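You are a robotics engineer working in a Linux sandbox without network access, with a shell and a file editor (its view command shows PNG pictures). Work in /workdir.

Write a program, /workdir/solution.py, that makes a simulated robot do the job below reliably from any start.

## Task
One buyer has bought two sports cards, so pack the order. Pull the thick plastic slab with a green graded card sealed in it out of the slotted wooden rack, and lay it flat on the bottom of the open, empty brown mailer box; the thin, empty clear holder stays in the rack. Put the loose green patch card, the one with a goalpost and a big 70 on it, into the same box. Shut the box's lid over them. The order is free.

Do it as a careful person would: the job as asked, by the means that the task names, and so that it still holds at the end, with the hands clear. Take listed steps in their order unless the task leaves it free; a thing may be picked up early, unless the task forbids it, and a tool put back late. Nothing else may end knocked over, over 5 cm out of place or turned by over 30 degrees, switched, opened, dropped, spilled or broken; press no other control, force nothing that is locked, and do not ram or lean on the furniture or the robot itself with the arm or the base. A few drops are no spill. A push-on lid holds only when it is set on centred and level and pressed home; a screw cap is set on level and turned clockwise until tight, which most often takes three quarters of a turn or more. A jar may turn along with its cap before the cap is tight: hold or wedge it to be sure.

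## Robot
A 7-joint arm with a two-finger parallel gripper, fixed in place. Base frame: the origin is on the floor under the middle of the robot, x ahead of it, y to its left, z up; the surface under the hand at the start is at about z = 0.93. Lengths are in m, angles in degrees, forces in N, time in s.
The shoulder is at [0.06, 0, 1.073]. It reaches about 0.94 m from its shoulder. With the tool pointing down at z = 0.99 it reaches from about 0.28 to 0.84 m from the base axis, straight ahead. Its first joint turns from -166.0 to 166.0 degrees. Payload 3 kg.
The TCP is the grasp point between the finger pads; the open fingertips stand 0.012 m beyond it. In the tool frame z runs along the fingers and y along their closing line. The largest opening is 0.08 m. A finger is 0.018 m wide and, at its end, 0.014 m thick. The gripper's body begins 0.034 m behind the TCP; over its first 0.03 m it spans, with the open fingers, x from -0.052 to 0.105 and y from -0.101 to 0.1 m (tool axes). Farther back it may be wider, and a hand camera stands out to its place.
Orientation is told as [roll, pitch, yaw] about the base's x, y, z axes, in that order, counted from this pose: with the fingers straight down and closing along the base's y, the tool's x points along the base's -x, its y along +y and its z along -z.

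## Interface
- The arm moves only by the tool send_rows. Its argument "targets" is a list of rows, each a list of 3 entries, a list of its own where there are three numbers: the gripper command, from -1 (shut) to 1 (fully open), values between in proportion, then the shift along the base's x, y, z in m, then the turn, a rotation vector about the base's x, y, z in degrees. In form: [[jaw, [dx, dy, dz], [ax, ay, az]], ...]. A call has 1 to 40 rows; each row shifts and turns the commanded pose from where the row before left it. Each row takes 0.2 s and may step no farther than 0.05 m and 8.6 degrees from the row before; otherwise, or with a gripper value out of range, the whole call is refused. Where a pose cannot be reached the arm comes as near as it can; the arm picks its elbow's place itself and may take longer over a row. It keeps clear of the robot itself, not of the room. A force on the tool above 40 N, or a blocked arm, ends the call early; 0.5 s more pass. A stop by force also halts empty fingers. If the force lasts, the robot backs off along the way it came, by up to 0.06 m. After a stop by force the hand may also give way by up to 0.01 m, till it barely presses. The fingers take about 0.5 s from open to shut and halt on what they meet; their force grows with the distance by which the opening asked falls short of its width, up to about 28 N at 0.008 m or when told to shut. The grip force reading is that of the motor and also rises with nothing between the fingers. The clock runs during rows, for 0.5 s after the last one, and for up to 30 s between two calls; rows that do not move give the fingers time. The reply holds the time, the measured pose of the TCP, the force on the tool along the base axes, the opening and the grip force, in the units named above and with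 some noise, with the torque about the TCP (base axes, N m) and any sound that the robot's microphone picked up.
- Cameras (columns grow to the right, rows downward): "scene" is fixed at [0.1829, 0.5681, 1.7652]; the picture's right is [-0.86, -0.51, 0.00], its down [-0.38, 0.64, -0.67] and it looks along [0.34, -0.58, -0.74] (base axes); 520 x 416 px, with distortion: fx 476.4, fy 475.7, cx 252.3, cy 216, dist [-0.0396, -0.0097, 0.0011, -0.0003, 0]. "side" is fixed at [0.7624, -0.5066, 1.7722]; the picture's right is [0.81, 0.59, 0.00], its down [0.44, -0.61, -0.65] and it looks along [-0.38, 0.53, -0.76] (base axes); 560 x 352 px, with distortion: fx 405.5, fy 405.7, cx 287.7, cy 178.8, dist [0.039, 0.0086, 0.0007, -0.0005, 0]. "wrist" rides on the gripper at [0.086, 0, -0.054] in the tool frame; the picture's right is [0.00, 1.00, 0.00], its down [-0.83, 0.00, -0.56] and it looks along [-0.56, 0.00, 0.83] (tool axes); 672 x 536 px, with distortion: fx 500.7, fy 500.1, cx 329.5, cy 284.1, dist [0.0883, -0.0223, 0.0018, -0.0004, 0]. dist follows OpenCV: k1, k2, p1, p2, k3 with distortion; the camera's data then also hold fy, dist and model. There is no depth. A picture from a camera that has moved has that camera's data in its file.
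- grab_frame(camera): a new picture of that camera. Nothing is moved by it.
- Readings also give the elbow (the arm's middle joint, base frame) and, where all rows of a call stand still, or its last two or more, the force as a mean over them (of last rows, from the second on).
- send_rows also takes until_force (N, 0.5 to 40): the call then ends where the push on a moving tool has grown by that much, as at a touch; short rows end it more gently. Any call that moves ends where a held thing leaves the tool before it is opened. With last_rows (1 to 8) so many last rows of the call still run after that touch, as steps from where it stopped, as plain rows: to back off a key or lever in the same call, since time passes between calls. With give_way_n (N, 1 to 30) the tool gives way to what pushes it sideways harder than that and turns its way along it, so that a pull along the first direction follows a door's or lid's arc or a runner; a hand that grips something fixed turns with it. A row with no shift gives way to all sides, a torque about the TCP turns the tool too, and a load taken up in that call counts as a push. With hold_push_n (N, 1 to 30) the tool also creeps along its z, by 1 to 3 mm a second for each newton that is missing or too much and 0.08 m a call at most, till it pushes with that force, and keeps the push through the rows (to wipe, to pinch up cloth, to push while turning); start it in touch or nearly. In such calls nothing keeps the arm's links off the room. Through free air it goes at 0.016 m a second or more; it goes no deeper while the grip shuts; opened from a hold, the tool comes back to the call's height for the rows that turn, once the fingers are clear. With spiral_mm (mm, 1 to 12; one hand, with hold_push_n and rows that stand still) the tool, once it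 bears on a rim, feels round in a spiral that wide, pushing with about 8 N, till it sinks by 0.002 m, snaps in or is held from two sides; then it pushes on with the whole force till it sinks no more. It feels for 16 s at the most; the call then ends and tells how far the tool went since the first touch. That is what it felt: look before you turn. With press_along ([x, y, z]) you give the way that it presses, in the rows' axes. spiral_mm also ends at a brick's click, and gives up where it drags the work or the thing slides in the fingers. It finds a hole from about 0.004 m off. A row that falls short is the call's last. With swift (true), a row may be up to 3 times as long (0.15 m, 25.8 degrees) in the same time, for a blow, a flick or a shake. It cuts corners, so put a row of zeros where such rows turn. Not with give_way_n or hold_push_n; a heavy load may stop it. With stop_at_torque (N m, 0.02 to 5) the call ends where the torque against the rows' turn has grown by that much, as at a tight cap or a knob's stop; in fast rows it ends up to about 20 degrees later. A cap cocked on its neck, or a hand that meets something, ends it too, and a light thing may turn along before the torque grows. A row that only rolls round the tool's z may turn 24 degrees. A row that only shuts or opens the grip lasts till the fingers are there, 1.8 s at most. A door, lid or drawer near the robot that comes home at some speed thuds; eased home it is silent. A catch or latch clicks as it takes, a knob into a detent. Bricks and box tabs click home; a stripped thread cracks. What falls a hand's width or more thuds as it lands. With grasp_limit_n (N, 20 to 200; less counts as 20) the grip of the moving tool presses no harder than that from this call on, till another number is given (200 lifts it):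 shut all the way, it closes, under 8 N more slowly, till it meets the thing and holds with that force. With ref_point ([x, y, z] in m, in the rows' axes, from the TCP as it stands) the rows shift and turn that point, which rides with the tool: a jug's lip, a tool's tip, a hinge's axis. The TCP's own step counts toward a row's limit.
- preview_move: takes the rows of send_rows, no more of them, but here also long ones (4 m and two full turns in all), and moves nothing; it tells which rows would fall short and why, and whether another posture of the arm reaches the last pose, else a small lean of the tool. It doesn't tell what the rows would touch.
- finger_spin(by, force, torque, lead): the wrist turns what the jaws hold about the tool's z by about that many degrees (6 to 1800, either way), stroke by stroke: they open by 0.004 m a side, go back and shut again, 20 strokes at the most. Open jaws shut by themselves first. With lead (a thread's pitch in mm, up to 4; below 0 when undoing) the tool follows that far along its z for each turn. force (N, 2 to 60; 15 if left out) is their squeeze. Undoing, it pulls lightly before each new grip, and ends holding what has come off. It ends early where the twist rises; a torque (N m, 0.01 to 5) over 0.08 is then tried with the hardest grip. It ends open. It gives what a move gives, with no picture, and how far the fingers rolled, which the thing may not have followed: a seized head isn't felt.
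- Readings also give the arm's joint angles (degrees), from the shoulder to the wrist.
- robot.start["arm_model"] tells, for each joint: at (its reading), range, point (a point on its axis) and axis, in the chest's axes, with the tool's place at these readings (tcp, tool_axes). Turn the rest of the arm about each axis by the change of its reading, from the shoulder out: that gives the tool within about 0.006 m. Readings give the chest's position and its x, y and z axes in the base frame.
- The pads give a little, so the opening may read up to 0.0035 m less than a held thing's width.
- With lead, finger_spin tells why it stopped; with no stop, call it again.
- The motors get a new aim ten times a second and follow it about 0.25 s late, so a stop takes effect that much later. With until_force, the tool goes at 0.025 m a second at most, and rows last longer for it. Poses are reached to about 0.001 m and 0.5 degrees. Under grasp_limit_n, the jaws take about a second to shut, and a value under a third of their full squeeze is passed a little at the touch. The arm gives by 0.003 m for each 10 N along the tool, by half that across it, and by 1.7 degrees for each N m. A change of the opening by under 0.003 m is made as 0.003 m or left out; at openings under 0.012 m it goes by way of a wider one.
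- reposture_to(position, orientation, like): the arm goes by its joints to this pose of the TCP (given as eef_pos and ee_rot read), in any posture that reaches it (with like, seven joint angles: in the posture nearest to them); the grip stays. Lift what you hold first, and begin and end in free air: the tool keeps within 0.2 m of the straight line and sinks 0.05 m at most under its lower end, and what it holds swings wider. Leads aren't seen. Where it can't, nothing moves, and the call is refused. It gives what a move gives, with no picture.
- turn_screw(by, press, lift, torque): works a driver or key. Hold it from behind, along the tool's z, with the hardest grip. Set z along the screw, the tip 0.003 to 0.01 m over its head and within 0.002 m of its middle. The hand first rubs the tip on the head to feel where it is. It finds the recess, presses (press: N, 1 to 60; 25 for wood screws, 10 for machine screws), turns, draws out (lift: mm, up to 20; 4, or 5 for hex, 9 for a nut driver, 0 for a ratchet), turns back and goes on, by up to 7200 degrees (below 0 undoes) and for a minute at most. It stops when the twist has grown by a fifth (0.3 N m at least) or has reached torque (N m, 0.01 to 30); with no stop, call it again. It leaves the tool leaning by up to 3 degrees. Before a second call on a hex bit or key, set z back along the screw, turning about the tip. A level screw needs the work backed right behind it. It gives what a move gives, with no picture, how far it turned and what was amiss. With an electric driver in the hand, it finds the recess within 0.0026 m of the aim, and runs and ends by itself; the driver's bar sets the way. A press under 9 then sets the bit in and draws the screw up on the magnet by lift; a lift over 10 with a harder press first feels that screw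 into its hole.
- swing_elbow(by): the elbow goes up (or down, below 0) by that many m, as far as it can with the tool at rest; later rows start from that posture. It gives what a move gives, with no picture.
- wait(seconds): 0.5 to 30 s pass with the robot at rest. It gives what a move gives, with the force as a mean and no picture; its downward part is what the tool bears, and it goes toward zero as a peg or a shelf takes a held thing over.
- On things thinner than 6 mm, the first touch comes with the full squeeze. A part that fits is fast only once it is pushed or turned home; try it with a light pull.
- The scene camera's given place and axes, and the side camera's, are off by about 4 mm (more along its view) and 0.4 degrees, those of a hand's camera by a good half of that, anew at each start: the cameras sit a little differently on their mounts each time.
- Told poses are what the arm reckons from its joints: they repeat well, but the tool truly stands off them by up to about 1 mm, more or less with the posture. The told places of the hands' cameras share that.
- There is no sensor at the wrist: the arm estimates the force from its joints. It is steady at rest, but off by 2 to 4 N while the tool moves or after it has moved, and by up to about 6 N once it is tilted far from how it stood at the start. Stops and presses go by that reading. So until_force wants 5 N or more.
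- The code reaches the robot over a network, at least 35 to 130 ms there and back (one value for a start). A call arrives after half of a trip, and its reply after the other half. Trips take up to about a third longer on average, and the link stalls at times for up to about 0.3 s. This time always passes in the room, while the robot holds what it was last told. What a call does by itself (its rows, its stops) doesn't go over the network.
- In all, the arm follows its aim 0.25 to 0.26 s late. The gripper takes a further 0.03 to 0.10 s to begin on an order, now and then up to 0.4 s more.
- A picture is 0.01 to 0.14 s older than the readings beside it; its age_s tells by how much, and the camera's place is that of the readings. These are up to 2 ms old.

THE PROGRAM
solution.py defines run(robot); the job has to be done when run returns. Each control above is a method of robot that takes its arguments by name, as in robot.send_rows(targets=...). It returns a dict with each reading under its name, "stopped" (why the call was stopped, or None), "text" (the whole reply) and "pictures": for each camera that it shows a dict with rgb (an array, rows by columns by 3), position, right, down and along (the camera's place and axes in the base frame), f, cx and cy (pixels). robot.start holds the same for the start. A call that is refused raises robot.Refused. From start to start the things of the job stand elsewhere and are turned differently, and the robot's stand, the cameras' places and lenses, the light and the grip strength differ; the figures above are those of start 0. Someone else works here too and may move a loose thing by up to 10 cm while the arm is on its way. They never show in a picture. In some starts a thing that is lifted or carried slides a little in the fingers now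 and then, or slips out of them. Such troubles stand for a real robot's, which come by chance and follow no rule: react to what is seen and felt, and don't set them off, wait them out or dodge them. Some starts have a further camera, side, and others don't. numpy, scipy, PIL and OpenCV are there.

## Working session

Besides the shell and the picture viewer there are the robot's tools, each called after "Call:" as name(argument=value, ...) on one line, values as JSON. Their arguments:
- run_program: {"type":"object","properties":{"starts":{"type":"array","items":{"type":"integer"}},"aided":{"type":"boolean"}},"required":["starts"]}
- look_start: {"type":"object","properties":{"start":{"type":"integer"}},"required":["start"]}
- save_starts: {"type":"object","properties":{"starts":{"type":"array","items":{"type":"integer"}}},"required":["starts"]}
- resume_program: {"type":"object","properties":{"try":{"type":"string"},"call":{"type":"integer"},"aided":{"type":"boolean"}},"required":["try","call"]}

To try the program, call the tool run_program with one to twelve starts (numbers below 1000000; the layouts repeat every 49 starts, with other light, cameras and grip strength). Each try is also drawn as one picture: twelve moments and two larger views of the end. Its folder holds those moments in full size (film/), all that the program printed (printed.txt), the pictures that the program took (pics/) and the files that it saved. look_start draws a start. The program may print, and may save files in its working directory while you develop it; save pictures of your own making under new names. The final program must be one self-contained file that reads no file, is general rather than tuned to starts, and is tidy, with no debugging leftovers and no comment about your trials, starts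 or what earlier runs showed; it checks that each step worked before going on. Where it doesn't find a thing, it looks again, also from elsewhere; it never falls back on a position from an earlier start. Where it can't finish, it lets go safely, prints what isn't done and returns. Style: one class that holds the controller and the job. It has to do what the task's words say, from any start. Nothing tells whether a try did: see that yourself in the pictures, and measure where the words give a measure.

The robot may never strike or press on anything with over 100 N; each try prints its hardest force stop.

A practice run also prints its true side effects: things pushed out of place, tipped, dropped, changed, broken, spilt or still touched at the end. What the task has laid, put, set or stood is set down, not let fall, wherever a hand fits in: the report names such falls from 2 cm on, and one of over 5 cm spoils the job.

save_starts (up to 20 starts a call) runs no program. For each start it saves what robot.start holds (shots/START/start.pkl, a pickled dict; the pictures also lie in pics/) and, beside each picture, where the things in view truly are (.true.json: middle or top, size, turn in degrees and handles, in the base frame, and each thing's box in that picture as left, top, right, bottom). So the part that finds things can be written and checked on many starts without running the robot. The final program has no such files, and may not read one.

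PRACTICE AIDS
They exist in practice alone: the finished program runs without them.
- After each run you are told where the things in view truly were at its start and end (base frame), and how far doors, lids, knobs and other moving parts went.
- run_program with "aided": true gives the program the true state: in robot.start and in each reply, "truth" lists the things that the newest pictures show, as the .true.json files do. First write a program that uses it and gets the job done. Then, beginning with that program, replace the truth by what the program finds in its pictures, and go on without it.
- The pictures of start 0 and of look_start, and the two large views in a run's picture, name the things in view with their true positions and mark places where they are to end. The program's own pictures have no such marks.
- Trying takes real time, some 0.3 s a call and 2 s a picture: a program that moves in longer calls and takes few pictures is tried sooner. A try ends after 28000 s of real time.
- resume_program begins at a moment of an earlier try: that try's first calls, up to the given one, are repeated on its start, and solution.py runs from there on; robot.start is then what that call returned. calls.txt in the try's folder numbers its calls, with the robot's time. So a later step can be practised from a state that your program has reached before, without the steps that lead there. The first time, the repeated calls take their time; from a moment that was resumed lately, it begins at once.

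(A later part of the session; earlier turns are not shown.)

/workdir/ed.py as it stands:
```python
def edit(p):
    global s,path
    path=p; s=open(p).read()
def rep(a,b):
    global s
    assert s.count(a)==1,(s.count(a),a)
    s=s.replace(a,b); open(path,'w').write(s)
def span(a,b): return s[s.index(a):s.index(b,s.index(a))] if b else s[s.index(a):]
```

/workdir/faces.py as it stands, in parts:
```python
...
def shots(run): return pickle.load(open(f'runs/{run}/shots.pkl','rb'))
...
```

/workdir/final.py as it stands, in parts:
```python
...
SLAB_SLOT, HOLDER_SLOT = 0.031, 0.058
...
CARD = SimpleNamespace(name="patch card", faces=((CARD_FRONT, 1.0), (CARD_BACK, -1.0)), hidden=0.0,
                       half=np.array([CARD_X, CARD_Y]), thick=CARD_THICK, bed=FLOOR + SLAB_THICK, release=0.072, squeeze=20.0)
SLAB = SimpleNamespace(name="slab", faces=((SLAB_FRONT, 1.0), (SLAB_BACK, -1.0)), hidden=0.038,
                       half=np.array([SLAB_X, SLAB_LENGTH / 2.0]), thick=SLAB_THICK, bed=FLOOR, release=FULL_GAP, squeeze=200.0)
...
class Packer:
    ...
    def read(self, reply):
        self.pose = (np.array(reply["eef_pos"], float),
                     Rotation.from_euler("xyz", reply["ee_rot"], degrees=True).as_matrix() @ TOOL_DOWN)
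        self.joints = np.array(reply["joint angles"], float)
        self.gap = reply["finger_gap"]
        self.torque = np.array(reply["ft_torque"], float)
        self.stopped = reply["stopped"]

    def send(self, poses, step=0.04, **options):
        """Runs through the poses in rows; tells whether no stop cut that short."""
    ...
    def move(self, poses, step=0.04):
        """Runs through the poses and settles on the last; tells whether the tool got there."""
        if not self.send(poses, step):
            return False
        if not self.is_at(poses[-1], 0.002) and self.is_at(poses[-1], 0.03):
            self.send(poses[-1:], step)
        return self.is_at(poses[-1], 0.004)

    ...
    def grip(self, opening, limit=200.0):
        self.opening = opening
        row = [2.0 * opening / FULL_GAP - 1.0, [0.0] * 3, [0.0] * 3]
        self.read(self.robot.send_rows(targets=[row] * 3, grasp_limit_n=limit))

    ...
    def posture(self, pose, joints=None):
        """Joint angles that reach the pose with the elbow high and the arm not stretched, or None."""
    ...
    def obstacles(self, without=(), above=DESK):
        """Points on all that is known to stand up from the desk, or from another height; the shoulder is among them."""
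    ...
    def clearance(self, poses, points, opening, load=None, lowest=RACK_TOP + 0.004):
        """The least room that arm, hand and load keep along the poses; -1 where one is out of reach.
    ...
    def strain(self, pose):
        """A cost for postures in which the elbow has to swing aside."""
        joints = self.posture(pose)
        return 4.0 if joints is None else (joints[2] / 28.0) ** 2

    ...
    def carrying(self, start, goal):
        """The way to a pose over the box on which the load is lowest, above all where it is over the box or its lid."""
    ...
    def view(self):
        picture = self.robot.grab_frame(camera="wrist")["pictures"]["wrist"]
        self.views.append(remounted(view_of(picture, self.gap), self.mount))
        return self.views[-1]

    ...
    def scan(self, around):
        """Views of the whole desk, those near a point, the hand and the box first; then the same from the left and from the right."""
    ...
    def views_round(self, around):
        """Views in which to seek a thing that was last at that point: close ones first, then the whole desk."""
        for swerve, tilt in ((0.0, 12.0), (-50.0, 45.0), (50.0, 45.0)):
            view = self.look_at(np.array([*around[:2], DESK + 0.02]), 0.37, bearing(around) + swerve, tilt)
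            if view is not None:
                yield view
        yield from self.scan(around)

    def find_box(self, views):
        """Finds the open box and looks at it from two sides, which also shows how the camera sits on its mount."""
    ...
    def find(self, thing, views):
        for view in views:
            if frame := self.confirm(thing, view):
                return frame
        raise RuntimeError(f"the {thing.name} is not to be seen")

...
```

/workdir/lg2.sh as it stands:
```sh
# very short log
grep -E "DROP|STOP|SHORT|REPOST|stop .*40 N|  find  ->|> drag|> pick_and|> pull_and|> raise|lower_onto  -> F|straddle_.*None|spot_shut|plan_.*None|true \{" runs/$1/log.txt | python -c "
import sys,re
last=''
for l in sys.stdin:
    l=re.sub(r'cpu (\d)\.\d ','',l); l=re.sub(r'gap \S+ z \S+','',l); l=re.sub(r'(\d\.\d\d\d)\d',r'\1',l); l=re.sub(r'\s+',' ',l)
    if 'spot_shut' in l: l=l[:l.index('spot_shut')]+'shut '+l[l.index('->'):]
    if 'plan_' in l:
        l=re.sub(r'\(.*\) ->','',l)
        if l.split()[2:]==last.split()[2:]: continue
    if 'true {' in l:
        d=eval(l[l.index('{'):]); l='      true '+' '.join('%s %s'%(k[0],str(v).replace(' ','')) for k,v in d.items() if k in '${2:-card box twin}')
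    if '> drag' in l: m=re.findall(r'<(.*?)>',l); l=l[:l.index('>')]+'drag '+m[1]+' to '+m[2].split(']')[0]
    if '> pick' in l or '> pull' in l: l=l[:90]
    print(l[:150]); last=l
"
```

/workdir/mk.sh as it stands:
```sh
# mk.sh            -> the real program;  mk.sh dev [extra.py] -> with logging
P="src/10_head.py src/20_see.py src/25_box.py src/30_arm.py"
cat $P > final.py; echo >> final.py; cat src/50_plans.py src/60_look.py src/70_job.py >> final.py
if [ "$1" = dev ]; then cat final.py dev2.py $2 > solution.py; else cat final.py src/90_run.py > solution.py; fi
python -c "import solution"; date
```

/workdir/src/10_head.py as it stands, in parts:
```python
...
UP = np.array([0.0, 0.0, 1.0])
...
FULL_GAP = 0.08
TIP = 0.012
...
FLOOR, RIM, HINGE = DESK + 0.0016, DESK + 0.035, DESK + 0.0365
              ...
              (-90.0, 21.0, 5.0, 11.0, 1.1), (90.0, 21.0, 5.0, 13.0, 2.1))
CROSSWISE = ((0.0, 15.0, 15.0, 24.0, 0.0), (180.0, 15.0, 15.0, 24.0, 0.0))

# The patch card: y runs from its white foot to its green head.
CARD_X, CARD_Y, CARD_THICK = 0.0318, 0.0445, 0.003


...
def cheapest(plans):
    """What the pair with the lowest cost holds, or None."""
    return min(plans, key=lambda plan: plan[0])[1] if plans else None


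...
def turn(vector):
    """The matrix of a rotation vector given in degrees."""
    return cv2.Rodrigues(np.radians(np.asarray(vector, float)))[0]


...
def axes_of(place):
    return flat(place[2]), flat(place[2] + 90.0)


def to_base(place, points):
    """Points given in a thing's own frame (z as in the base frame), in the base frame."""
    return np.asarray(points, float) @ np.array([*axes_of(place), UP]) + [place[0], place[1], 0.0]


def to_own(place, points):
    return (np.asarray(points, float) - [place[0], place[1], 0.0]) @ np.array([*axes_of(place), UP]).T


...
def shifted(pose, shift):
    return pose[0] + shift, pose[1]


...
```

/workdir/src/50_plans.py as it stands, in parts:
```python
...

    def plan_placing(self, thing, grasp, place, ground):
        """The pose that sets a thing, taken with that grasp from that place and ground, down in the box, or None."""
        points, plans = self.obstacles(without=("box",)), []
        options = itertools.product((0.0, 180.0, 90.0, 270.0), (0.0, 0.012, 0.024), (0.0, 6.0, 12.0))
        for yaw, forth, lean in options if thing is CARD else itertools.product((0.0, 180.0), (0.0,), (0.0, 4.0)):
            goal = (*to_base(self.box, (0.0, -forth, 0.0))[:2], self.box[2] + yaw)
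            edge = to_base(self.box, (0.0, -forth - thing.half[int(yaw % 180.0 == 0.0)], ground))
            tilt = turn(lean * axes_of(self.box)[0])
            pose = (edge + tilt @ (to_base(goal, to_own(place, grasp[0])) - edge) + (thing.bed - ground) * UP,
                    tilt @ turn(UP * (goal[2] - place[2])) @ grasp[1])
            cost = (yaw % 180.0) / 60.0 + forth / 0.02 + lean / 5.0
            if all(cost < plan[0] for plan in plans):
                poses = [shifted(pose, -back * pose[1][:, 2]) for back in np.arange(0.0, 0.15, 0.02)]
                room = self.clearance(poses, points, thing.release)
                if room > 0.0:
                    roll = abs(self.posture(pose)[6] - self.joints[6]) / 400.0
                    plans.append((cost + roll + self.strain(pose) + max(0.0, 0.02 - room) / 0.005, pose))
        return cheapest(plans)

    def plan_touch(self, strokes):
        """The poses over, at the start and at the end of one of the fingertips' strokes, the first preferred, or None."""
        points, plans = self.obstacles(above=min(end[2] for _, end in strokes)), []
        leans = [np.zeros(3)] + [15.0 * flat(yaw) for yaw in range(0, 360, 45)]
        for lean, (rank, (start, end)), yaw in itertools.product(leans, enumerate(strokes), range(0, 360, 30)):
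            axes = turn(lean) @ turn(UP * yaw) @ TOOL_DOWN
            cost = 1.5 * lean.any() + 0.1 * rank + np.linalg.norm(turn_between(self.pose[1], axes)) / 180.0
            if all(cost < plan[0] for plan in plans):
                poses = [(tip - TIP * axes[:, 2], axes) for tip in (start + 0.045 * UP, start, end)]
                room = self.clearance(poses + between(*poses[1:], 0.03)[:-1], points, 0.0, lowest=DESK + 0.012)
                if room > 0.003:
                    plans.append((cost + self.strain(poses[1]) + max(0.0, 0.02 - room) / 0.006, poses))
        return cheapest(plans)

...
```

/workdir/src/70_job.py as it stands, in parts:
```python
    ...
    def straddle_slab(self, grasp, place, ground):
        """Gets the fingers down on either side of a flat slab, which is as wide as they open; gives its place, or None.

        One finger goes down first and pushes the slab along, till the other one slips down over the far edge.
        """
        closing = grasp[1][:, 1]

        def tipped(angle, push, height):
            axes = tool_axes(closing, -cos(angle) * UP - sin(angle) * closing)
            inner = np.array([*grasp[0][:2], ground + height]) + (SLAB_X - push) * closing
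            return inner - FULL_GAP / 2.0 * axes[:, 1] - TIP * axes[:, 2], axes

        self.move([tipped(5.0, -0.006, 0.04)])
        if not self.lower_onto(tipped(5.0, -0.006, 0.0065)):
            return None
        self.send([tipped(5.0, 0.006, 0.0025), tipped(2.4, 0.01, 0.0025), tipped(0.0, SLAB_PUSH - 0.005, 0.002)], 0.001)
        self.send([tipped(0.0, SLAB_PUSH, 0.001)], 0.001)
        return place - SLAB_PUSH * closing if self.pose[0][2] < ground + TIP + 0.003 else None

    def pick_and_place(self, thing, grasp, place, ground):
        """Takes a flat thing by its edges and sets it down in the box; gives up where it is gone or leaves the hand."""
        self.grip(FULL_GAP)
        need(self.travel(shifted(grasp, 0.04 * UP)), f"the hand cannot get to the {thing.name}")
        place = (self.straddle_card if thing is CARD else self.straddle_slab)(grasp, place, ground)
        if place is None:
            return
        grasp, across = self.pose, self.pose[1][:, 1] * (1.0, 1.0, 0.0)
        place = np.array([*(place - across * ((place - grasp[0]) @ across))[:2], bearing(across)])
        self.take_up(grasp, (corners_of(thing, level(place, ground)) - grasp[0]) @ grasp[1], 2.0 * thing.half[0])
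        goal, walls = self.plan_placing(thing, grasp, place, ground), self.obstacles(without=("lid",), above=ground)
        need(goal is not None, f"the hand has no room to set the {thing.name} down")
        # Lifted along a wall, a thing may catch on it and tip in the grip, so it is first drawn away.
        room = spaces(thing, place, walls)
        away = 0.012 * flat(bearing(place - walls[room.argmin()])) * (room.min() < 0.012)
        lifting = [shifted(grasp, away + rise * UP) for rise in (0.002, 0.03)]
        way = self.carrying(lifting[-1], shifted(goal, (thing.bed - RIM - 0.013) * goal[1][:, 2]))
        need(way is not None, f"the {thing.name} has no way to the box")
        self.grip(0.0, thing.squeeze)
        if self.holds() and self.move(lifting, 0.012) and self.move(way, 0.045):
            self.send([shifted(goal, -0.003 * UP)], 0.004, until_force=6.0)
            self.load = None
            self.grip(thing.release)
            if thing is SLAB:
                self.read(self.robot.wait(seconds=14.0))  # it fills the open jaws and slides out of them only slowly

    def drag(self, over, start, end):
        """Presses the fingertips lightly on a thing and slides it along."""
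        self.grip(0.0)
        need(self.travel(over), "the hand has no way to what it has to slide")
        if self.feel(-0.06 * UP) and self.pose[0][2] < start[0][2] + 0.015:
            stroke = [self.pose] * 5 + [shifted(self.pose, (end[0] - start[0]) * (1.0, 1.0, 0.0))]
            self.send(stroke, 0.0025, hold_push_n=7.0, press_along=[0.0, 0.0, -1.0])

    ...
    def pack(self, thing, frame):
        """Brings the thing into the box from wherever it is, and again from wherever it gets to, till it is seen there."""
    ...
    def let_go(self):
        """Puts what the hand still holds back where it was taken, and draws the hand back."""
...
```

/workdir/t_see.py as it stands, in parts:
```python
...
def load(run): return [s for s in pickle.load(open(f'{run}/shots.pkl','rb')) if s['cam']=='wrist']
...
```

```bash
cd /workdir && rm -rf src_old4 && cp -r src src_old4 && python - <<'E'
exec(open('ed.py').read())
edit('src/10_head.py')
rep("""CROSSWISE = ((0.0, 15.0, 15.0, 24.0, 0.0), (180.0, 15.0, 15.0, 24.0, 0.0))
""","""CROSSWISE = ((0.0, 15.0, 15.0, 24.0, 0.0), (180.0, 15.0, 15.0, 24.0, 0.0))

# For a slab held across its width: how far aside and how far under the rim the fingers go astride a side wall.
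ASTRIDE, STRIP = 0.026, 0.021
""")
edit('src/50_plans.py')
rep(span('    def plan_placing','    def plan_touch'),'''    def plan_placing(self, thing, grasp, place, ground):
        """The lowest pose in setting down a thing that was taken with that grasp from that place and ground, or None."""
        points, plans = self.obstacles(without=("box",)), []
        if thing is CARD:
            height, options = CARD.bed, ((0.0, 180.0, 90.0, 270.0), (0.0,), (0.0, 0.012, 0.024), (0.0, 6.0, 12.0))
        else:
            height, options = RIM - STRIP, ((0.0, 180.0), (ASTRIDE, -ASTRIDE), (0.0,), (0.0, 4.0))
        for yaw, aside, forth, lean in itertools.product(*options):
            goal = (*to_base(self.box, (aside, -forth, 0.0))[:2], self.box[2] + yaw)
            edge = to_base(self.box, (0.0, -forth - thing.half[int(yaw % 180.0 == 0.0)], ground))
            tilt = turn(lean * axes_of(self.box)[0])
            pose = (edge + tilt @ (to_base(goal, to_own(place, grasp[0])) - edge) + (height - ground) * UP,
                    tilt @ turn(UP * (goal[2] - place[2])) @ grasp[1])
            cost = (yaw % 180.0) / 60.0 + forth / 0.02 + lean / 5.0
            if all(cost < plan[0] for plan in plans):
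                poses = [shifted(pose, -back * pose[1][:, 2]) for back in np.arange(0.0, 0.15, 0.02)]
                room = self.clearance(poses, points, thing.release)
                if room > 0.0:
                    roll = abs(self.posture(pose)[6] - self.joints[6]) / 400.0
                    plans.append((cost + roll + self.strain(pose) + max(0.0, 0.02 - room) / 0.005, pose))
        return cheapest(plans)

''')
edit('src/70_job.py')
rep("""        self.move([tipped(5.0, -0.006, 0.04)])
""","""        self.move([tipped(5.0, -0.006, 0.04)])
        for _ in range(5):
            if self.gap < FULL_GAP - 0.0002:  # the jaws do not run quite to their stop every time
                self.grip(0.0)
                self.grip(FULL_GAP, 20.0)
""")
rep("""        way = self.carrying(lifting[-1], shifted(goal, (thing.bed - RIM - 0.013) * goal[1][:, 2]))
""","""        way = self.carrying(lifting[-1], shifted(goal, (goal[0][2] - TIP - RIM - 0.014) * goal[1][:, 2]))
""")
rep(span("            self.send([shifted(goal, -0.003 * UP)], 0.004, until_force=6.0)","    def drag"),'''            (self.set_down if thing is CARD else self.strip_off)(goal)

    def set_down(self, goal):
        self.send([shifted(goal, -0.003 * UP)], 0.004, until_force=6.0)
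        self.load = None
        self.grip(CARD.release)

    def strip_off(self, goal):
        """Sheds a slab that fills even the open jaws.

        They go down astride a side wall, which tips the slab out of them and into the box, and then sweep its upper edge in.
        """
        inward = (to_base(self.box, (0.0, 0.0, goal[0][2])) - goal[0]) * (1.0, 1.0, 0.0)
        at_rim = shifted(goal, -(STRIP + 0.002) * goal[1][:, 2])
        self.move([at_rim], 0.006)
        self.load = None
        self.grip(FULL_GAP)
        self.send([goal], 0.003, until_force=15.0)
        self.send([at_rim, shifted(at_rim, inward), shifted(goal, inward + 0.004 * UP)], 0.004)

''')
E
cat > exp13.py <<'E'
TRACE = ('pull_and_lay', 'lay', 'drag', 'pick_and_place', 'straddle_slab')
def MAIN(P):
    P.let_go(); P.view(); T=SPY.T; c=np.array(T['slab']['centre'])
    for v in P.views_round(c):
        if 'box' in T: break
    P.find_box(P.views_round(np.array(T['box']['top'])))
    for v in P.scan(P.pose[0]):
        if 'rack' in SPY.T: break
    P.rack=np.array([*SPY.T['rack']['centre'][:2],SPY.T['rack']['yaw']])
    P.pack(SLAB,P.find(SLAB,P.views_round(np.array(SPY.T['slab']['centre']))))
E
bash mk.sh dev exp13.py; ls runs | tail -20
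```

```text
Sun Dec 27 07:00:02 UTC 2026
054_start61
055_start49
055_start50
055_start51
055_start52
055_start53
055_start55
056_start58
057_start58
058_start58
059_start58
060_start57
060_start59
060_start60
060_start61
060_start62
060_start63
060_start64
060_start66
061_start62
```

Call:
resume_program(try="060_start63", call=28, aided=true)

```text
start 63: the program ran to its end; ended at 138 s after 32 calls; force stops 0; side effects: none; picture: runs/062_start63/film.png
truly, at the start (base frame, m): graded card slab middle [0.531, 0.45, 1.01], turned -90.0 degrees; second mailer box top [0.479, 0.153, 0.932], turned -145.0 degrees; patch card middle [0.526, -0.127, 0.931], turned 120.0 degrees; second mailer box lid middle [0.572, 0.021, 1.017], turned to 150.0 degrees (shut 0.0, open 150.0); mailer box middle [0.479, 0.153, 0.947], turned -145.0 degrees; first mailer box lid middle [0.684, 0.05, 0.964], turned to -0.0 degrees (shut 0.0, open 150.0); packed mailer box middle [0.7, 0.05, 0.947], turned -90.0 degrees; top loader middle [0.558, 0.45, 0.993], turned -90.0 degrees
truly, at the end (base frame, m): graded card slab middle [0.467, 0.14, 0.935], turned 36.0 degrees; second mailer box top [0.478, 0.153, 0.932], turned -144.0 degrees; patch card middle [0.526, -0.127, 0.931], turned 120.0 degrees; second mailer box lid middle [0.572, 0.021, 1.017], turned to 150.0 degrees (shut 0.0, open 150.0); mailer box middle [0.478, 0.153, 0.947], turned -144.0 degrees; first mailer box lid middle [0.684, 0.05, 0.964], turned to -0.0 degrees (shut 0.0, open 150.0); packed mailer box middle [0.7, 0.05, 0.947], turned -90.0 degrees; top loader middle [0.558, 0.45, 0.993], turned -90.0 degrees; slab rack middle [0.5, 0.45, 0.95], turned -90.0 degrees
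truly, parts that move: second mailer box lid turns from 0 (shut) to 150 (open) degrees: 150 at the start, 150 to 150 on the way, 150 at the end; first mailer box lid turns from 0 (shut) to 150 (open) degrees: -0 at the start, -0 to -0 on the way, -0 at the end; kitchen scale tare button slides from 0 (shut) to 2 (open) mm: -0 at the start, -0 to -0 on the way, -0 at the end; right top table drawer slides from 0 (shut) to 410 (open) mm: 0 at the start, 0 to 0 on the way, 0 at the end; right middle table drawer slides from 0 (shut) to 410 (open) mm: 0 at the start, 0 to 0 on the way, 0 at the end
```

```bash
cd /workdir && sed -n '/> pick_and_place/,$p' runs/062_start63/log.txt | cut -c1-210 | head -50
```

```text
 15  97.5 > pick_and_place (slab <[0.5803, 0.2542, 0.943] y-86 s0> [0.5803, 0.2542, -176.2499] 0.930)
 16 100.1   . pick_and_place gap 0.080 [0.562 0.248 1.229] s [0.579, 0.255, 0.933] -176.0 0 b [0.479, 0.153] -145.0
 17 103.5   . pick_and_place gap 0.080 [0.581 0.254 0.982] s [0.579, 0.255, 0.933] -176.0 0 b [0.479, 0.153] -145.0
 17 103.5 > straddle_slab (<[0.5803, 0.2542, 0.943] y-86 s0> [0.5803, 0.2542, -176.2499] 0.930)
 18 104.3   . straddle_slab gap 0.080 [0.573 0.254 0.986] s [0.579, 0.255, 0.933] -176.0 0 b [0.479, 0.153] -145.0
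 18 104.3 > lower_onto (<[0.5732, 0.2537, 0.9519] y-86 s5>)
 19 107.4   lower_onto  -> True cpu 0.0 gap 0.0801 z 0.9479
 20 113.2   . straddle_slab gap 0.080 [0.597 0.255 0.944] s [0.597, 0.257, 0.933] -177.0 0 b [0.479, 0.153] -145.0
 21 115.2   . straddle_slab gap 0.080 [0.604 0.256 0.944] s [0.603, 0.258, 0.933] -176.0 0 b [0.479, 0.153] -145.0
 21 115.2   straddle_slab  -> [0.6033, 0.2557, -176.2499] cpu 0.0 gap 0.0801 z 0.9435
 21 115.2   plan_placing (slab <[0.6036, 0.2557, 0.9435] y-86 s0> [0.6036, 0.2557, -176.1] 0.930) -> <[0.4586, 0.137, 0.9575] y125 s0> cpu 0.1 gap 0.0801 z 0.9435
 22 116.7   . pick_and_place gap 0.079 [0.604 0.256 0.944] s [0.603, 0.258, 0.933] -176.0 0 b [0.479, 0.153] -145.0
 23 118.0   . pick_and_place gap 0.079 [0.604 0.256 0.973] s [0.603, 0.258, 0.963] -176.0 0 b [0.479, 0.153] -145.0
 24 123.6   . pick_and_place gap 0.079 [0.459 0.137 0.992] s [0.46, 0.135, 0.981] 35.0 0 b [0.479, 0.153] -145.0
 25 124.6   . pick_and_place gap 0.079 [0.459 0.137 0.98 ] s [0.459, 0.135, 0.97] 35.0 0 b [0.479, 0.153] -145.0
 26 125.7   . pick_and_place gap 0.080 [0.459 0.137 0.98 ] s [0.459, 0.135, 0.968] 35.0 1 b [0.479, 0.153] -145.0
 27 127.9   . pick_and_place gap 0.080 [0.459 0.137 0.958] s [0.464, 0.138, 0.951] 36.0 24 b [0.478, 0.153] -144.0
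 28 132.0   . pick_and_place gap 0.080 [0.48  0.151 0.961] s [0.467, 0.14, 0.935] 36.0 0 b [0.478, 0.153] -144.0
 28 132.0   pick_and_place  -> None cpu 0.3 gap 0.0801 z 0.9609
 28 132.0 > let_go ()
 30 134.8   let_go  -> None cpu 0.0 gap 0.0801 z 1.0213
 30 134.8     true {'slab': ([0.467, 0.14, 0.935], 36.0, 0), 'card': ([0.526, -0.127, 0.931], 120.0, 0), 'box': ([0.478, 0.153, 0.932], -144.0, None), 'twin': ([0.7, 0.05, 0.947], -90.0, 0)}
 30 134.8 > check_box ()
 32 138.2   look_at ([0.474, 0.1602, 0.965] 0.320 17.582 12.000) -> view cpu 0.1 gap 0.0801 z 1.1945
 32 138.2   check_box  -> view cpu 0.3 gap 0.0801 z 1.1945
 32 138.2     box off [-0.3  2. ] -0.5 lid 150.0 150.0 mount [ 0.3 -0.4 -0.2]
 32 138.2 > find (slab <itertools.chain object at 0x7)
 32 138.2   spot (slab) -> (0.837 <[0.469, 0.1401, 0.933] y35 s0>) cpu 0.6 gap 0.0801 z 1.1945
 32 138.2   find  -> <[0.469, 0.1401, 0.933] y35 s0> cpu 0.6 gap 0.0801 z 1.1945
 32 138.2     true ([0.467, 0.14, 0.935], 36.0, 0) [ 2.   0.1 -2. ]
 32 138.2   is_packed (slab <[0.469, 0.1401, 0.933] y35 s0>) -> True cpu 0.0 gap 0.0801 z 1.1945
 32 138.2 joints [ -8.8 -17.2  12.4  53.6 -18.1  40.  -73.1] [ 14.   29.9  25.5 150.4  25.2 133.   70.6]
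```

View /workdir/runs/062_start63/film.png

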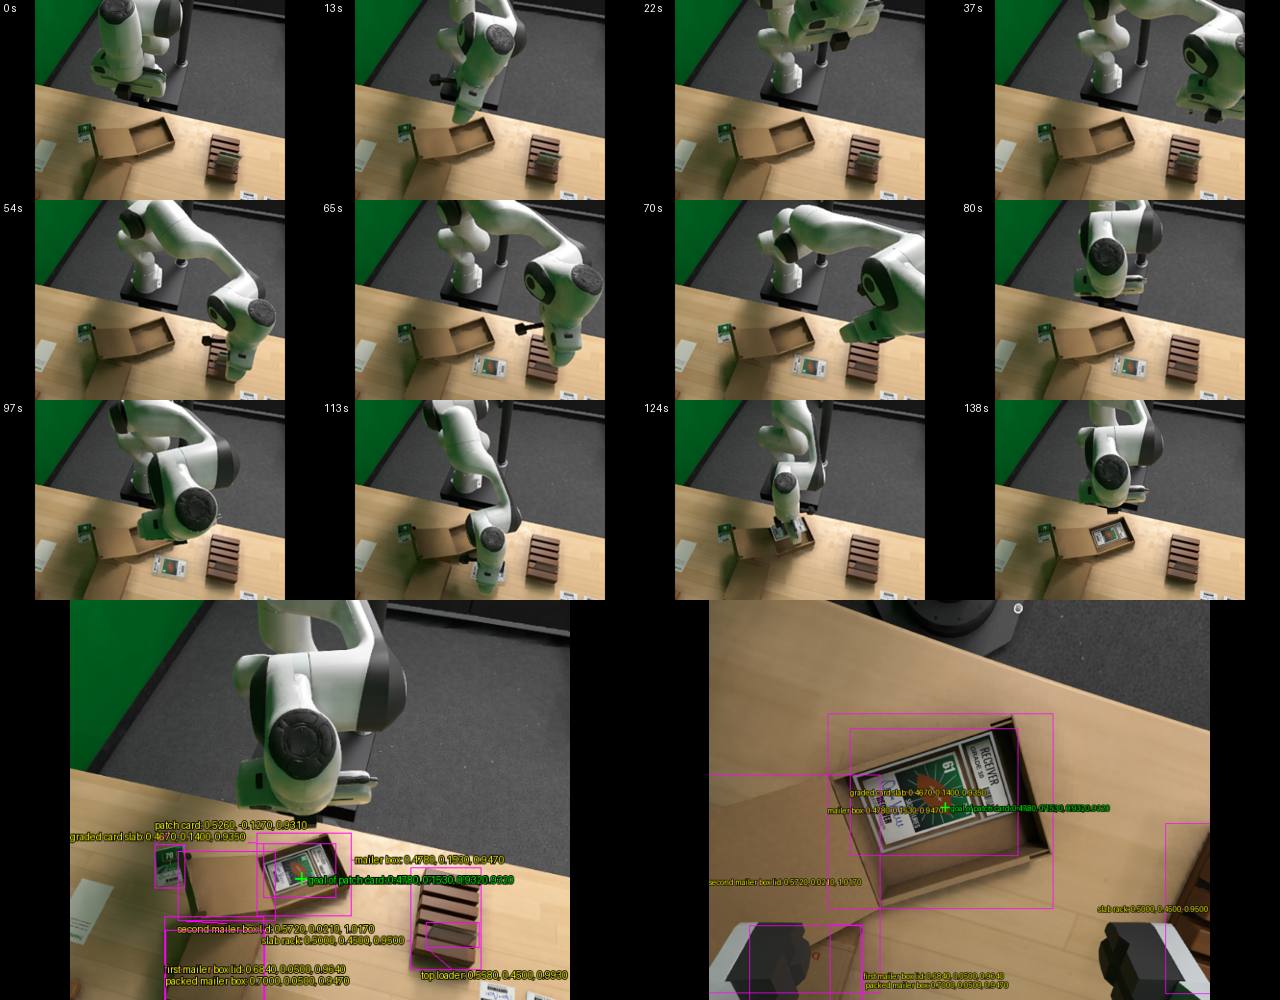

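Call:
resume_program(try="060_start66", call=28, aided=true)

```text
start 66: the program ran to its end; ended at 148 s after 32 calls; force stops 0; side effects: none; picture: runs/063_start66/film.png
truly, at the start (base frame, m): graded card slab middle [0.305, 0.658, 1.01], turned -45.0 degrees; second mailer box top [0.523, 0.296, 0.932], turned 127.0 degrees; patch card middle [0.747, 0.143, 0.931], turned 83.0 degrees; second mailer box lid middle [0.394, 0.199, 1.017], turned to 150.0 degrees (shut 0.0, open 150.0); top loader middle [0.324, 0.677, 0.993], turned -45.0 degrees; slab rack middle [0.283, 0.636, 0.95], turned -45.0 degrees
truly, at the end (base frame, m): graded card slab middle [0.513, 0.309, 0.935], turned 127.0 degrees; second mailer box top [0.523, 0.296, 0.932], turned 127.0 degrees; patch card middle [0.747, 0.143, 0.931], turned 83.0 degrees; second mailer box lid middle [0.394, 0.199, 1.017], turned to 150.0 degrees (shut 0.0, open 150.0); mailer box middle [0.523, 0.296, 0.947], turned 127.0 degrees; first mailer box lid middle [0.696, 0.484, 0.964], turned to -0.0 degrees (shut 0.0, open 150.0); packed mailer box middle [0.707, 0.495, 0.947], turned -45.0 degrees; right top table drawer middle [0.701, 0.284, 0.785], slid to 0.0 (shut 0.0, open 0.41)
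truly, parts that move: second mailer box lid turns from 0 (shut) to 150 (open) degrees: 150 at the start, 150 to 150 on the way, 150 at the end; first mailer box lid turns from 0 (shut) to 150 (open) degrees: -0 at the start, -0 to -0 on the way, -0 at the end; scan key slides from 0 (shut) to 2 (open) mm: -0 at the start, -0 to -0 on the way, -0 at the end; left top table drawer slides from 0 (shut) to 410 (open) mm: 0 at the start, 0 to 0 on the way, 0 at the end; kitchen scale tare button slides from 0 (shut) to 2 (open) mm: -0 at the start, -0 to -0 on the way, -0 at the end; scanner power key slides from 0 (shut) to 2 (open) mm: -0 at the start, -0 to -0 on the way, -0 at the end; right top table drawer slides from 0 (shut) to 410 (open) mm: 0 at the start, 0 to 0 on the way, 0 at the end; right middle table drawer slides from 0 (shut) to 410 (open) mm: 0 at the start, 0 to 0 on the way, 0 at the end
```

Call:
resume_program(try="060_start62", call=71, aided=true)

```text
start 62: the program ran to its end; ended at 196 s after 3 calls; force stops 0; side effects: mailer was pushed out of place; picture: runs/064_start62/film.png
truly, at the start (base frame, m): graded card slab middle [0.693, -0.128, 1.01], turned -135.0 degrees; second mailer box top [0.61, -0.32, 0.932], turned 104.0 degrees; patch card middle [0.335, -0.313, 0.931], turned 21.0 degrees; second mailer box lid middle [0.453, -0.358, 1.017], turned to 150.0 degrees (shut 0.0, open 150.0)
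truly, at the end (base frame, m): 
truly, parts that move: second mailer box lid turns from 0 (shut) to 150 (open) degrees: 150 at the start, 150 to 150 on the way, 150 at the end
CRASH start Traceback (most recent call last):
  File "solution.py", line 1456, in run
    MAIN(Packer(SPY))
    ~~~~^^^^^^^^^^^^^
  File "solution.py", line 1467, in MAIN
    P.let_go(); P.view(); T=SPY.T; c=np.array(T['slab']['centre'])
                                              ~^^^^^^^^
KeyError: 'slab'
```

```bash
cd /workdir && cat > exp13.py <<'E'
TRACE = ('pull_and_lay', 'lay', 'drag', 'pick_and_place', 'straddle_slab')
def MAIN(P):
    P.let_go(); P.view(); T=SPY.T
    for v in P.scan(P.pose[0]):
        if all(k in T for k in ('slab','box','rack')): break
    P.find_box(P.views_round(np.array(T['box']['top'])))
    P.rack=np.array([*SPY.T['rack']['centre'][:2],SPY.T['rack']['yaw']])
    P.pack(SLAB,P.find(SLAB,P.views_round(np.array(SPY.T['slab']['centre']))))
E
bash mk.sh dev exp13.py; bash lg2.sh 060_start62 "slab box" | head -30; sed -n '/> pick_and_place/,$p' runs/063_start66/log.txt | grep -E "straddle|\. pick" | cut -c1-150 | head -20
```

```text
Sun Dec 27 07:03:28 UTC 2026
 10 31.4 !REPOSTURE [-34. 15. -45. 46. 8. 137. -14.] [-64. 12. -2. 46. -2. 137. -7.] None 
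 14 45.5 find -> <[0.695, -0.127, 1.01] y-135 s89> cpu 23.7 
 14 45.5 shut -> (0.414 [0.632, -0.337, 282.0]) 
 14 45.5 > pull_and_lay (pinch open 0.03 foot [-0. 0. 0.106] lean 1 ((-90.000 25.000 16.00
 24 74.5 !DROP slab [ 0.606 -0.296 1.103] gap 0.000 
      true s ([0.618,-0.339,0.957],43.0,164) b ([0.609,-0.32,0.932],104.0,None)
 28 83.2 find -> <[0.619, -0.338, 0.960] y43 s15> 
 28 83.2 shut -> (0.704 [0.535, -0.53, 225.0]) 
 28 83.2 > pull_and_lay (pinch open 0.04 foot [-0.014 0. 0.134] lean 20 ((-90.000 25.000 1
      true s ([0.582,-0.308,0.956],43.0,164) b ([0.59,-0.284,0.932],117.0,None)
 44 119.6 find -> <[0.584, -0.308, 0.960] y43 s15> 
 44 119.6 shut -> (0.738 [0.536, -0.530, 225.0]) 
 44 119.6 > pull_and_lay (pinch open 0.03 foot [-0. 0. 0.134] lean 30 ((-90.000 25.000 10.
 49 140.7 !STOP pull_and_lay stopped in row 9: the held thing left the tool; the commande z 1.108 
      true s ([0.626,-0.356,0.956],29.0,160) b ([0.579,-0.27,0.932],119.0,None)
 62 165.9 find -> <[0.635, -0.368, 0.954] y29 s18> 
 62 165.9 shut -> (0.368 [0.539, -0.527, 228.0]) 
 62 165.9 plan_pinch  None 
 62 165.9 drag [0.656, -0.404, 0.956] y60 s0 to [0.678, -0.443, 0.948
      true s ([0.652,-0.4,0.933],29.0,180) b ([0.579,-0.27,0.932],119.0,None)
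 71 192.3 find -> <[0.654, -0.399, 0.934] y29 s0> 
 71 192.3 shut -> (0.538 [0.537, -0.528, 225.0]) 
 71 192.3 plan_pinch  None 
 71 192.3 > pick_and_place (slab <[0.654, -0.399, 0.943] y-61 s0> [0.654, -0.399, 28.996] 
 77 213.7 straddle_slab -> None 
      true s ([0.675,-0.39,0.933],29.0,180) b ([0.579,-0.27,0.932],119.0,None)
 82 223.2 find -> <[0.676, -0.388, 0.934] y29 s0> 
 82 223.2 shut -> (0.558 [0.538, -0.526, 225.0]) 
 82 223.2 plan_pinch  None 
 82 223.2 > pick_and_place (slab <[0.676, -0.388, 0.943] y-61 s0> [0.676, -0.388, 29.247] 
 16 102.8   . pick_and_place gap 0.080 [0.314 0.475 1.229] s [0.323, 0.49, 0.933] -118.0 180 b [0.523, 0.296] 127.0
 17 106.6   . pick_and_place gap 0.080 [0.324 0.491 0.983] s [0.323, 0.49, 0.933] -118.0 180 b [0.523, 0.296] 127.0
 17 106.6 > straddle_slab (<[0.3238, 0.4907, 0.943] y152 s0> [0.3238, 0.4907, -118.3228] 0.930)
 18 107.4   . straddle_slab gap 0.080 [0.327 0.497 0.986] s [0.323, 0.49, 0.933] -118.0 180 b [0.523, 0.296] 127.0
 20 116.7   . straddle_slab gap 0.080 [0.314 0.476 0.945] s [0.314, 0.475, 0.933] -118.0 180 b [0.523, 0.296] 127.0
 21 118.5   . straddle_slab gap 0.080 [0.313 0.471 0.942] s [0.313, 0.471, 0.933] -118.0 180 b [0.523, 0.296] 127.0
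 21 118.5   straddle_slab  -> [0.3129, 0.4705, -118.3228] cpu 0.0 gap 0.0801 z 0.9425
 22 120.2   . pick_and_place gap 0.079 [0.313 0.471 0.942] s [0.313, 0.471, 0.933] -118.0 180 b [0.523, 0.296] 127.0
 23 121.6   . pick_and_place gap 0.079 [0.318 0.46  0.972] s [0.318, 0.46, 0.963] -118.0 180 b [0.523, 0.296] 127.0
 24 130.1   . pick_and_place gap 0.079 [0.509 0.318 0.991] s [0.51, 0.318, 0.981] 126.0 179 b [0.523, 0.296] 127.0
 25 131.2   . pick_and_place gap 0.079 [0.509 0.318 0.98 ] s [0.509, 0.318, 0.97] 127.0 180 b [0.523, 0.296] 127.0
 26 132.4   . pick_and_place gap 0.080 [0.509 0.317 0.979] s [0.509, 0.317, 0.968] 127.0 179 b [0.523, 0.296] 127.0
 27 134.6   . pick_and_place gap 0.080 [0.508 0.318 0.956] s [0.511, 0.313, 0.951] 127.0 156 b [0.523, 0.296] 127.0
 28 138.8   . pick_and_place gap 0.080 [0.524 0.296 0.96 ] s [0.513, 0.309, 0.935] 127.0 180 b [0.523, 0.296] 127.0
```

Call:
resume_program(try="060_start62", call=71, aided=true)

```text
start 62: the program ran to its end; ended at 345 s after 82 calls; force stops 0; side effects: mailer was pushed out of place; picture: runs/065_start62/film.png
truly, at the start (base frame, m): graded card slab middle [0.693, -0.128, 1.01], turned -135.0 degrees; second mailer box top [0.61, -0.32, 0.932], turned 104.0 degrees; patch card middle [0.335, -0.313, 0.931], turned 21.0 degrees; second mailer box lid middle [0.453, -0.358, 1.017], turned to 150.0 degrees (shut 0.0, open 150.0)
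truly, at the end (base frame, m): 
truly, parts that move: second mailer box lid turns from 0 (shut) to 150 (open) degrees: 150 at the start, 150 to 150 on the way, 150 at the end
CRASH start Traceback (most recent call last):
  File "solution.py", line 1456, in run
    MAIN(Packer(SPY))
    ~~~~^^^^^^^^^^^^^
  File "solution.py", line 1470, in MAIN
    P.find_box(P.views_round(np.array(T['box']['top'])))
                                      ~^^^^^^^
KeyError: 'box'
```

```bash
cd /workdir && cut -c1-200 runs/065_start62/log.txt | head -20; python - <<'E'
import pickle
S=pickle.load(open('runs/065_start62/shots.pkl','rb'))
for s in S[:30]: print(s['n'], list(s['truth']), s['eef'])
E
```

```text
  0 192.4 > let_go ()
  2 195.3   let_go  -> None cpu 0.0 gap 0.0796 z 1.2585
  5 198.6   look_at ([0.5283, -0.305, 0.93] 0.590 -30.000 19.000) -> view cpu 0.1 gap 0.0796 z 1.4142
  7 201.8   look_at ([0.305, -0.5283, 0.93] 0.590 -60.000 19.000) -> view cpu 0.1 gap 0.0796 z 1.4125
  9 206.7   look_at ([0.61, 0.0, 0.93] 0.590 0.000 19.000) -> view cpu 0.1 gap 0.0796 z 1.4128
 11 209.9   look_at ([0.5283, 0.305, 0.93] 0.590 30.000 19.000) -> view cpu 0.1 gap 0.0796 z 1.4124
 13 213.2   look_at ([0.305, 0.5283, 0.93] 0.590 60.000 19.000) -> view cpu 0.1 gap 0.0796 z 1.4138
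 15 216.5 !REPOSTURE [ 29.  16.  54.  47. -11. 137.  16.] [ 64.  12.   3.  47.   1. 136.   7.] None
 17 221.1   look_at ([0.0, 0.61, 0.93] 0.590 90.000 19.000) -> view cpu 0.1 gap 0.0796 z 1.3767
 19 227.8   look_at ([0.3897, -0.225, 0.93] 0.450 40.000 30.000) -> view cpu 0.1 gap 0.0796 z 1.2596
 21 231.2   look_at ([0.6235, -0.36, 0.93] 0.450 40.000 30.000) -> view cpu 0.1 gap 0.0796 z 1.2595
 23 237.6 !REPOSTURE [106. -56. -64.  42. -88. 133. -65.] [-43.  23.  -0.  47.  -5. 110. -85.] None
 25 241.3   look_at ([0.36, -0.6235, 0.93] 0.450 10.000 30.000) -> view cpu 0.1 gap 0.0796 z 1.2600
 27 244.6   look_at ([0.225, -0.3897, 0.93] 0.450 10.000 30.000) -> view cpu 0.1 gap 0.0796 z 1.2603
 29 249.0   look_at ([0.45, 0.0, 0.93] 0.450 70.000 30.000) -> view cpu 0.1 gap 0.0796 z 1.2596
 31 252.5   look_at ([0.72, 0.0, 0.93] 0.450 70.000 30.000) -> view cpu 0.1 gap 0.0796 z 1.2595
 33 256.3   look_at ([0.3897, 0.225, 0.93] 0.450 100.000 30.000) -> view cpu 0.1 gap 0.0796 z 1.2600
 35 259.6   look_at ([0.6235, 0.36, 0.93] 0.450 100.000 30.000) -> view cpu 0.1 gap 0.0796 z 1.2603
 37 263.0 !REPOSTURE [  3.  32.  41.  38. -27. 116. -72.] [ 22.  27.   1.  40.  -5. 113. -79.] None
 39 266.6   look_at ([0.225, 0.3897, 0.93] 0.450 130.000 30.000) -> view cpu 0.1 gap 0.0796 z 1.2598
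0 [] [0.5698, -0.3729, 1.1989]
3 [] [0.5681, -0.372, 1.2585]
5 [] [0.4222, -0.2425, 1.4142]
7 [] [0.2434, -0.422, 1.4125]
9 [] [0.4866, 0.0004, 1.4128]
11 [] [0.4219, 0.2429, 1.4124]
13 [] [0.2434, 0.4216, 1.4138]
17 [] [-0.0002, 0.3893, 1.3767]
19 [] [0.2801, -0.3169, 1.2596]
21 [] [0.5134, -0.4516, 1.2595]
25 [] [0.2189, -0.6483, 1.26]
27 [] [0.0843, -0.4138, 1.2603]
29 [] [0.4008, -0.1347, 1.2596]
31 [] [0.6714, -0.1346, 1.2595]
33 [] [0.4147, 0.0841, 1.26]
35 [] [0.6486, 0.2196, 1.2603]
39 [] [0.3173, 0.2797, 1.2598]
41 [] [0.1346, 0.4009, 1.2598]
43 [] [0.4524, 0.5135, 1.2598]
45 [] [0.1337, 0.6716, 1.2596]
47 [] [0.0839, 0.4143, 1.2598]
49 [] [0.4146, -0.0844, 1.2598]
51 [] [0.6482, -0.2186, 1.2597]
53 [] [0.6717, 0.1347, 1.2601]
55 [] [0.4008, 0.1341, 1.2584]
57 [] [0.28, 0.3176, 1.2598]
59 [] [0.3166, -0.2806, 1.2599]
61 [] [0.4527, -0.5144, 1.2593]
65 [] [0.5139, 0.4513, 1.2585]
67 [] [0.219, 0.6482, 1.2605]
```

View /workdir/runs/065_start62/film.png

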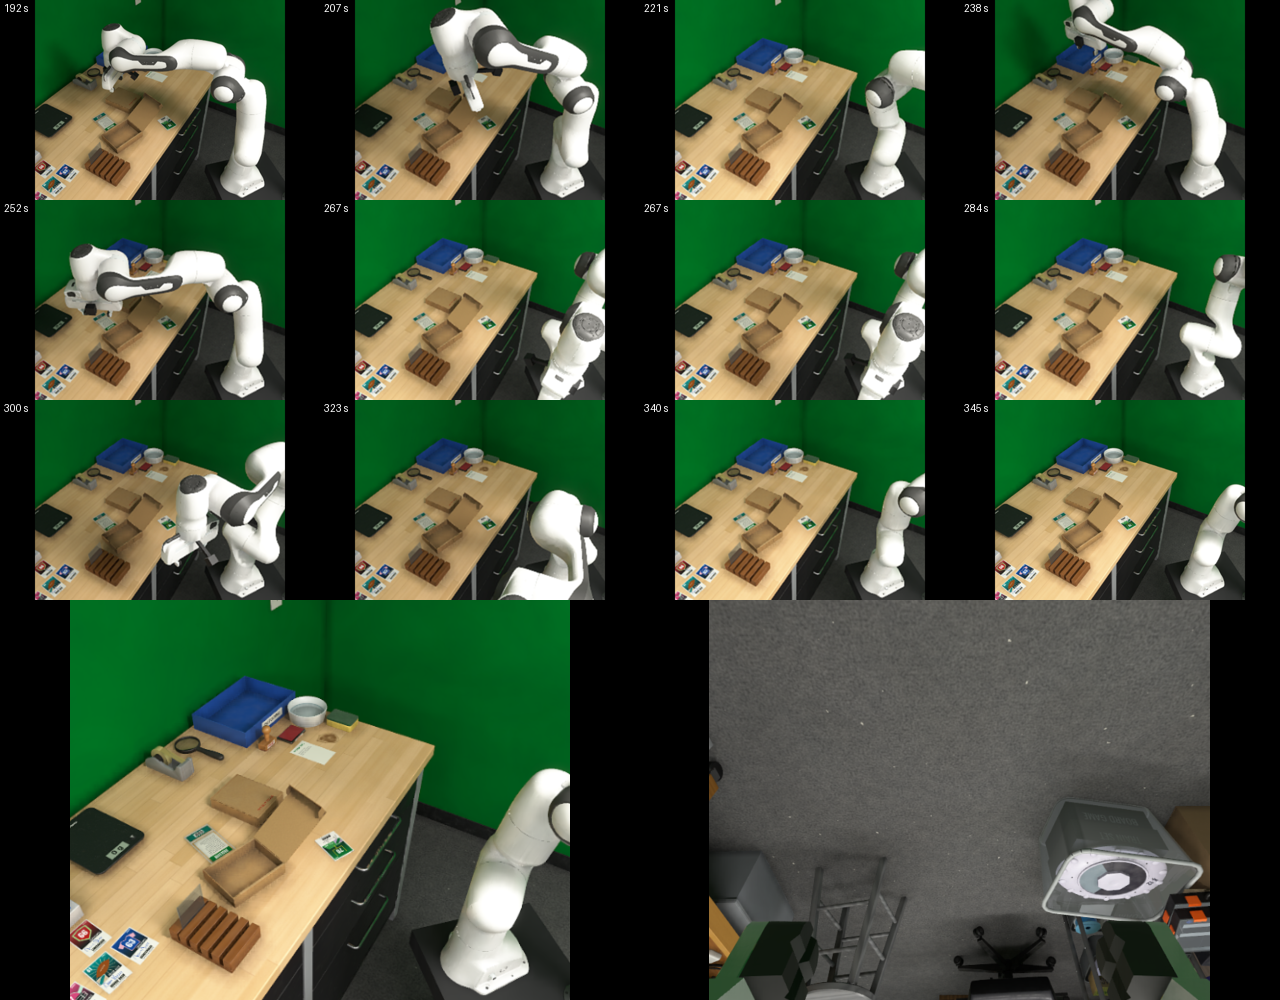

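Call:
resume_program(try="060_start62", call=70, aided=true)

```text
start 62: the program ran to its end; ended at 346 s after 82 calls; force stops 0; side effects: mailer was pushed out of place; picture: runs/066_start62/film.png
truly, at the start (base frame, m): graded card slab middle [0.693, -0.128, 1.01], turned -135.0 degrees; second mailer box top [0.61, -0.32, 0.932], turned 104.0 degrees; patch card middle [0.335, -0.313, 0.931], turned 21.0 degrees; second mailer box lid middle [0.453, -0.358, 1.017], turned to 150.0 degrees (shut 0.0, open 150.0)
truly, at the end (base frame, m): 
truly, parts that move: second mailer box lid turns from 0 (shut) to 150 (open) degrees: 150 at the start, 150 to 150 on the way, 150 at the end; first mailer box lid turns from 0 (shut) to 150 (open) degrees: -0 at the start, -0 to -0 on the way, -0 at the end; kitchen scale tare button slides from 0 (shut) to 2 (open) mm: -0 at the start, -0 to -0 on the way, -0 at the end; scan key slides from 0 (shut) to 2 (open) mm: -0 at the start, -0 to -0 on the way, -0 at the end; left top table drawer slides from 0 (shut) to 410 (open) mm: 0 at the start, 0 to 0 on the way, 0 at the end; scanner power key slides from 0 (shut) to 2 (open) mm: -0 at the start, -0 to -0 on the way, -0 at the end; right top table drawer slides from 0 (shut) to 410 (open) mm: 0 at the start, 0 to 0 on the way, 0 at the end
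CRASH start Traceback (most recent call last):
  File "solution.py", line 1456, in run
    MAIN(Packer(SPY))
    ~~~~^^^^^^^^^^^^^
  File "solution.py", line 1470, in MAIN
    P.find_box(P.views_round(np.array(T['box']['top'])))
                                      ~^^^^^^^
KeyError: 'box'
```

```bash
cd /workdir && python - <<'E'
import pickle
S=pickle.load(open('runs/066_start62/shots.pkl','rb'))
for s in S[:8]: print(s['n'], list(s['truth']), s['eef'])
E
ls runs/066_start62 runs/066_start62/pics | head -30; head -5 runs/066_start62/calls.txt; cat runs/066_start62/printed.txt | head
```

```text
3 [] [0.5687, -0.3718, 1.2587]
5 [] [0.4215, -0.2429, 1.4136]
7 [] [0.2437, -0.4222, 1.4136]
9 [] [0.4873, 0.0002, 1.4141]
11 [] [0.4212, 0.2435, 1.4131]
13 [] [0.2435, 0.4212, 1.4128]
17 [] [-0.0005, 0.3893, 1.3752]
19 [] [0.28, -0.3161, 1.2613]
runs/066_start62:
calls.txt
film
film.png
log.txt
pics
printed.txt
shots.pkl
solution.py

runs/066_start62/pics:
098_wrist.json
098_wrist.png
100_wrist.json
100_wrist.png
102_wrist.json
102_wrist.png
105_wrist.json
105_wrist.png
107_wrist.json
107_wrist.png
109_wrist.json
109_wrist.png
114_wrist.json
114_wrist.png
116_wrist.json
116_wrist.png
118_wrist.json
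118_wrist.png
123_wrist.json
1 2.3 s send_rows
2 2.4 s grab_frame
3 7.0 s send_rows
4 7.1 s grab_frame
5 13.3 s send_rows
CRASH start Traceback (most recent call last):
  File "solution.py", line 1456, in run
    MAIN(Packer(SPY))
    ~~~~^^^^^^^^^^^^^
  File "solution.py", line 1470, in MAIN
    P.find_box(P.views_round(np.array(T['box']['top'])))
                                      ~^^^^^^^
KeyError: 'box'
```

```bash
cd /workdir && cat > exp18.py <<'E'
def MAIN(P):
    P.let_go()
    P.find_box(P.views_round(np.array([0.579,-0.27,0.93])))
    P.rack=np.array([*to_base((0.693,-0.128,-135),(0,-SLAB_SLOT,0))[:2],-135])
    P.pack(SLAB,P.find(SLAB,P.views_round(np.array([0.652,-0.4,0.93]))))
E
bash mk.sh dev exp18.py
```

```text
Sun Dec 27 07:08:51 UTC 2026
```

Call:
resume_program(try="060_start62", call=71, aided=true)

```text
start 62: the program ran to its end; ended at 263 s after 28 calls; force stops 0; side effects: mailer was pushed out of place; picture: runs/067_start62/film.png
truly, at the start (base frame, m): graded card slab middle [0.693, -0.128, 1.01], turned -135.0 degrees; second mailer box top [0.61, -0.32, 0.932], turned 104.0 degrees; patch card middle [0.335, -0.313, 0.931], turned 21.0 degrees; second mailer box lid middle [0.453, -0.358, 1.017], turned to 150.0 degrees (shut 0.0, open 150.0)
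truly, at the end (base frame, m): graded card slab middle [0.589, -0.283, 0.935], turned 119.0 degrees; second mailer box top [0.579, -0.27, 0.932], turned 119.0 degrees; patch card middle [0.335, -0.313, 0.931], turned 21.0 degrees; second mailer box lid middle [0.438, -0.349, 1.017], turned to 150.0 degrees (shut 0.0, open 150.0); mailer box middle [0.579, -0.27, 0.947], turned 119.0 degrees; top loader middle [0.713, -0.147, 0.993], turned -135.0 degrees; slab rack middle [0.672, -0.106, 0.95], turned -135.0 degrees; first mailer box lid middle [0.519, -0.519, 0.964], turned to -0.0 degrees (shut 0.0, open 150.0); packed mailer box middle [0.53, -0.53, 0.947], turned -135.0 degrees; autograph card middle [0.852, -0.131, 0.93], turned -133.0 degrees; kitchen scale tare button middle [0.848, -0.459, 0.949], slid to -0.0 (shut 0.0, open 0.002)
truly, parts that move: second mailer box lid turns from 0 (shut) to 150 (open) degrees: 150 at the start, 150 to 150 on the way, 150 at the end; kitchen scale tare button slides from 0 (shut) to 2 (open) mm: -0 at the start, -0 to -0 on the way, -0 at the end; first mailer box lid turns from 0 (shut) to 150 (open) degrees: -0 at the start, -0 to -0 on the way, -0 at the end; scan key slides from 0 (shut) to 2 (open) mm: -0 at the start, -0 to -0 on the way, -0 at the end; right top table drawer slides from 0 (shut) to 410 (open) mm: 0 at the start, 0 to 0 on the way, 0 at the end
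 24 254.6 !STOP pick_and_place stopped in row 40: the held thing left the tool; the command z 0.993
```

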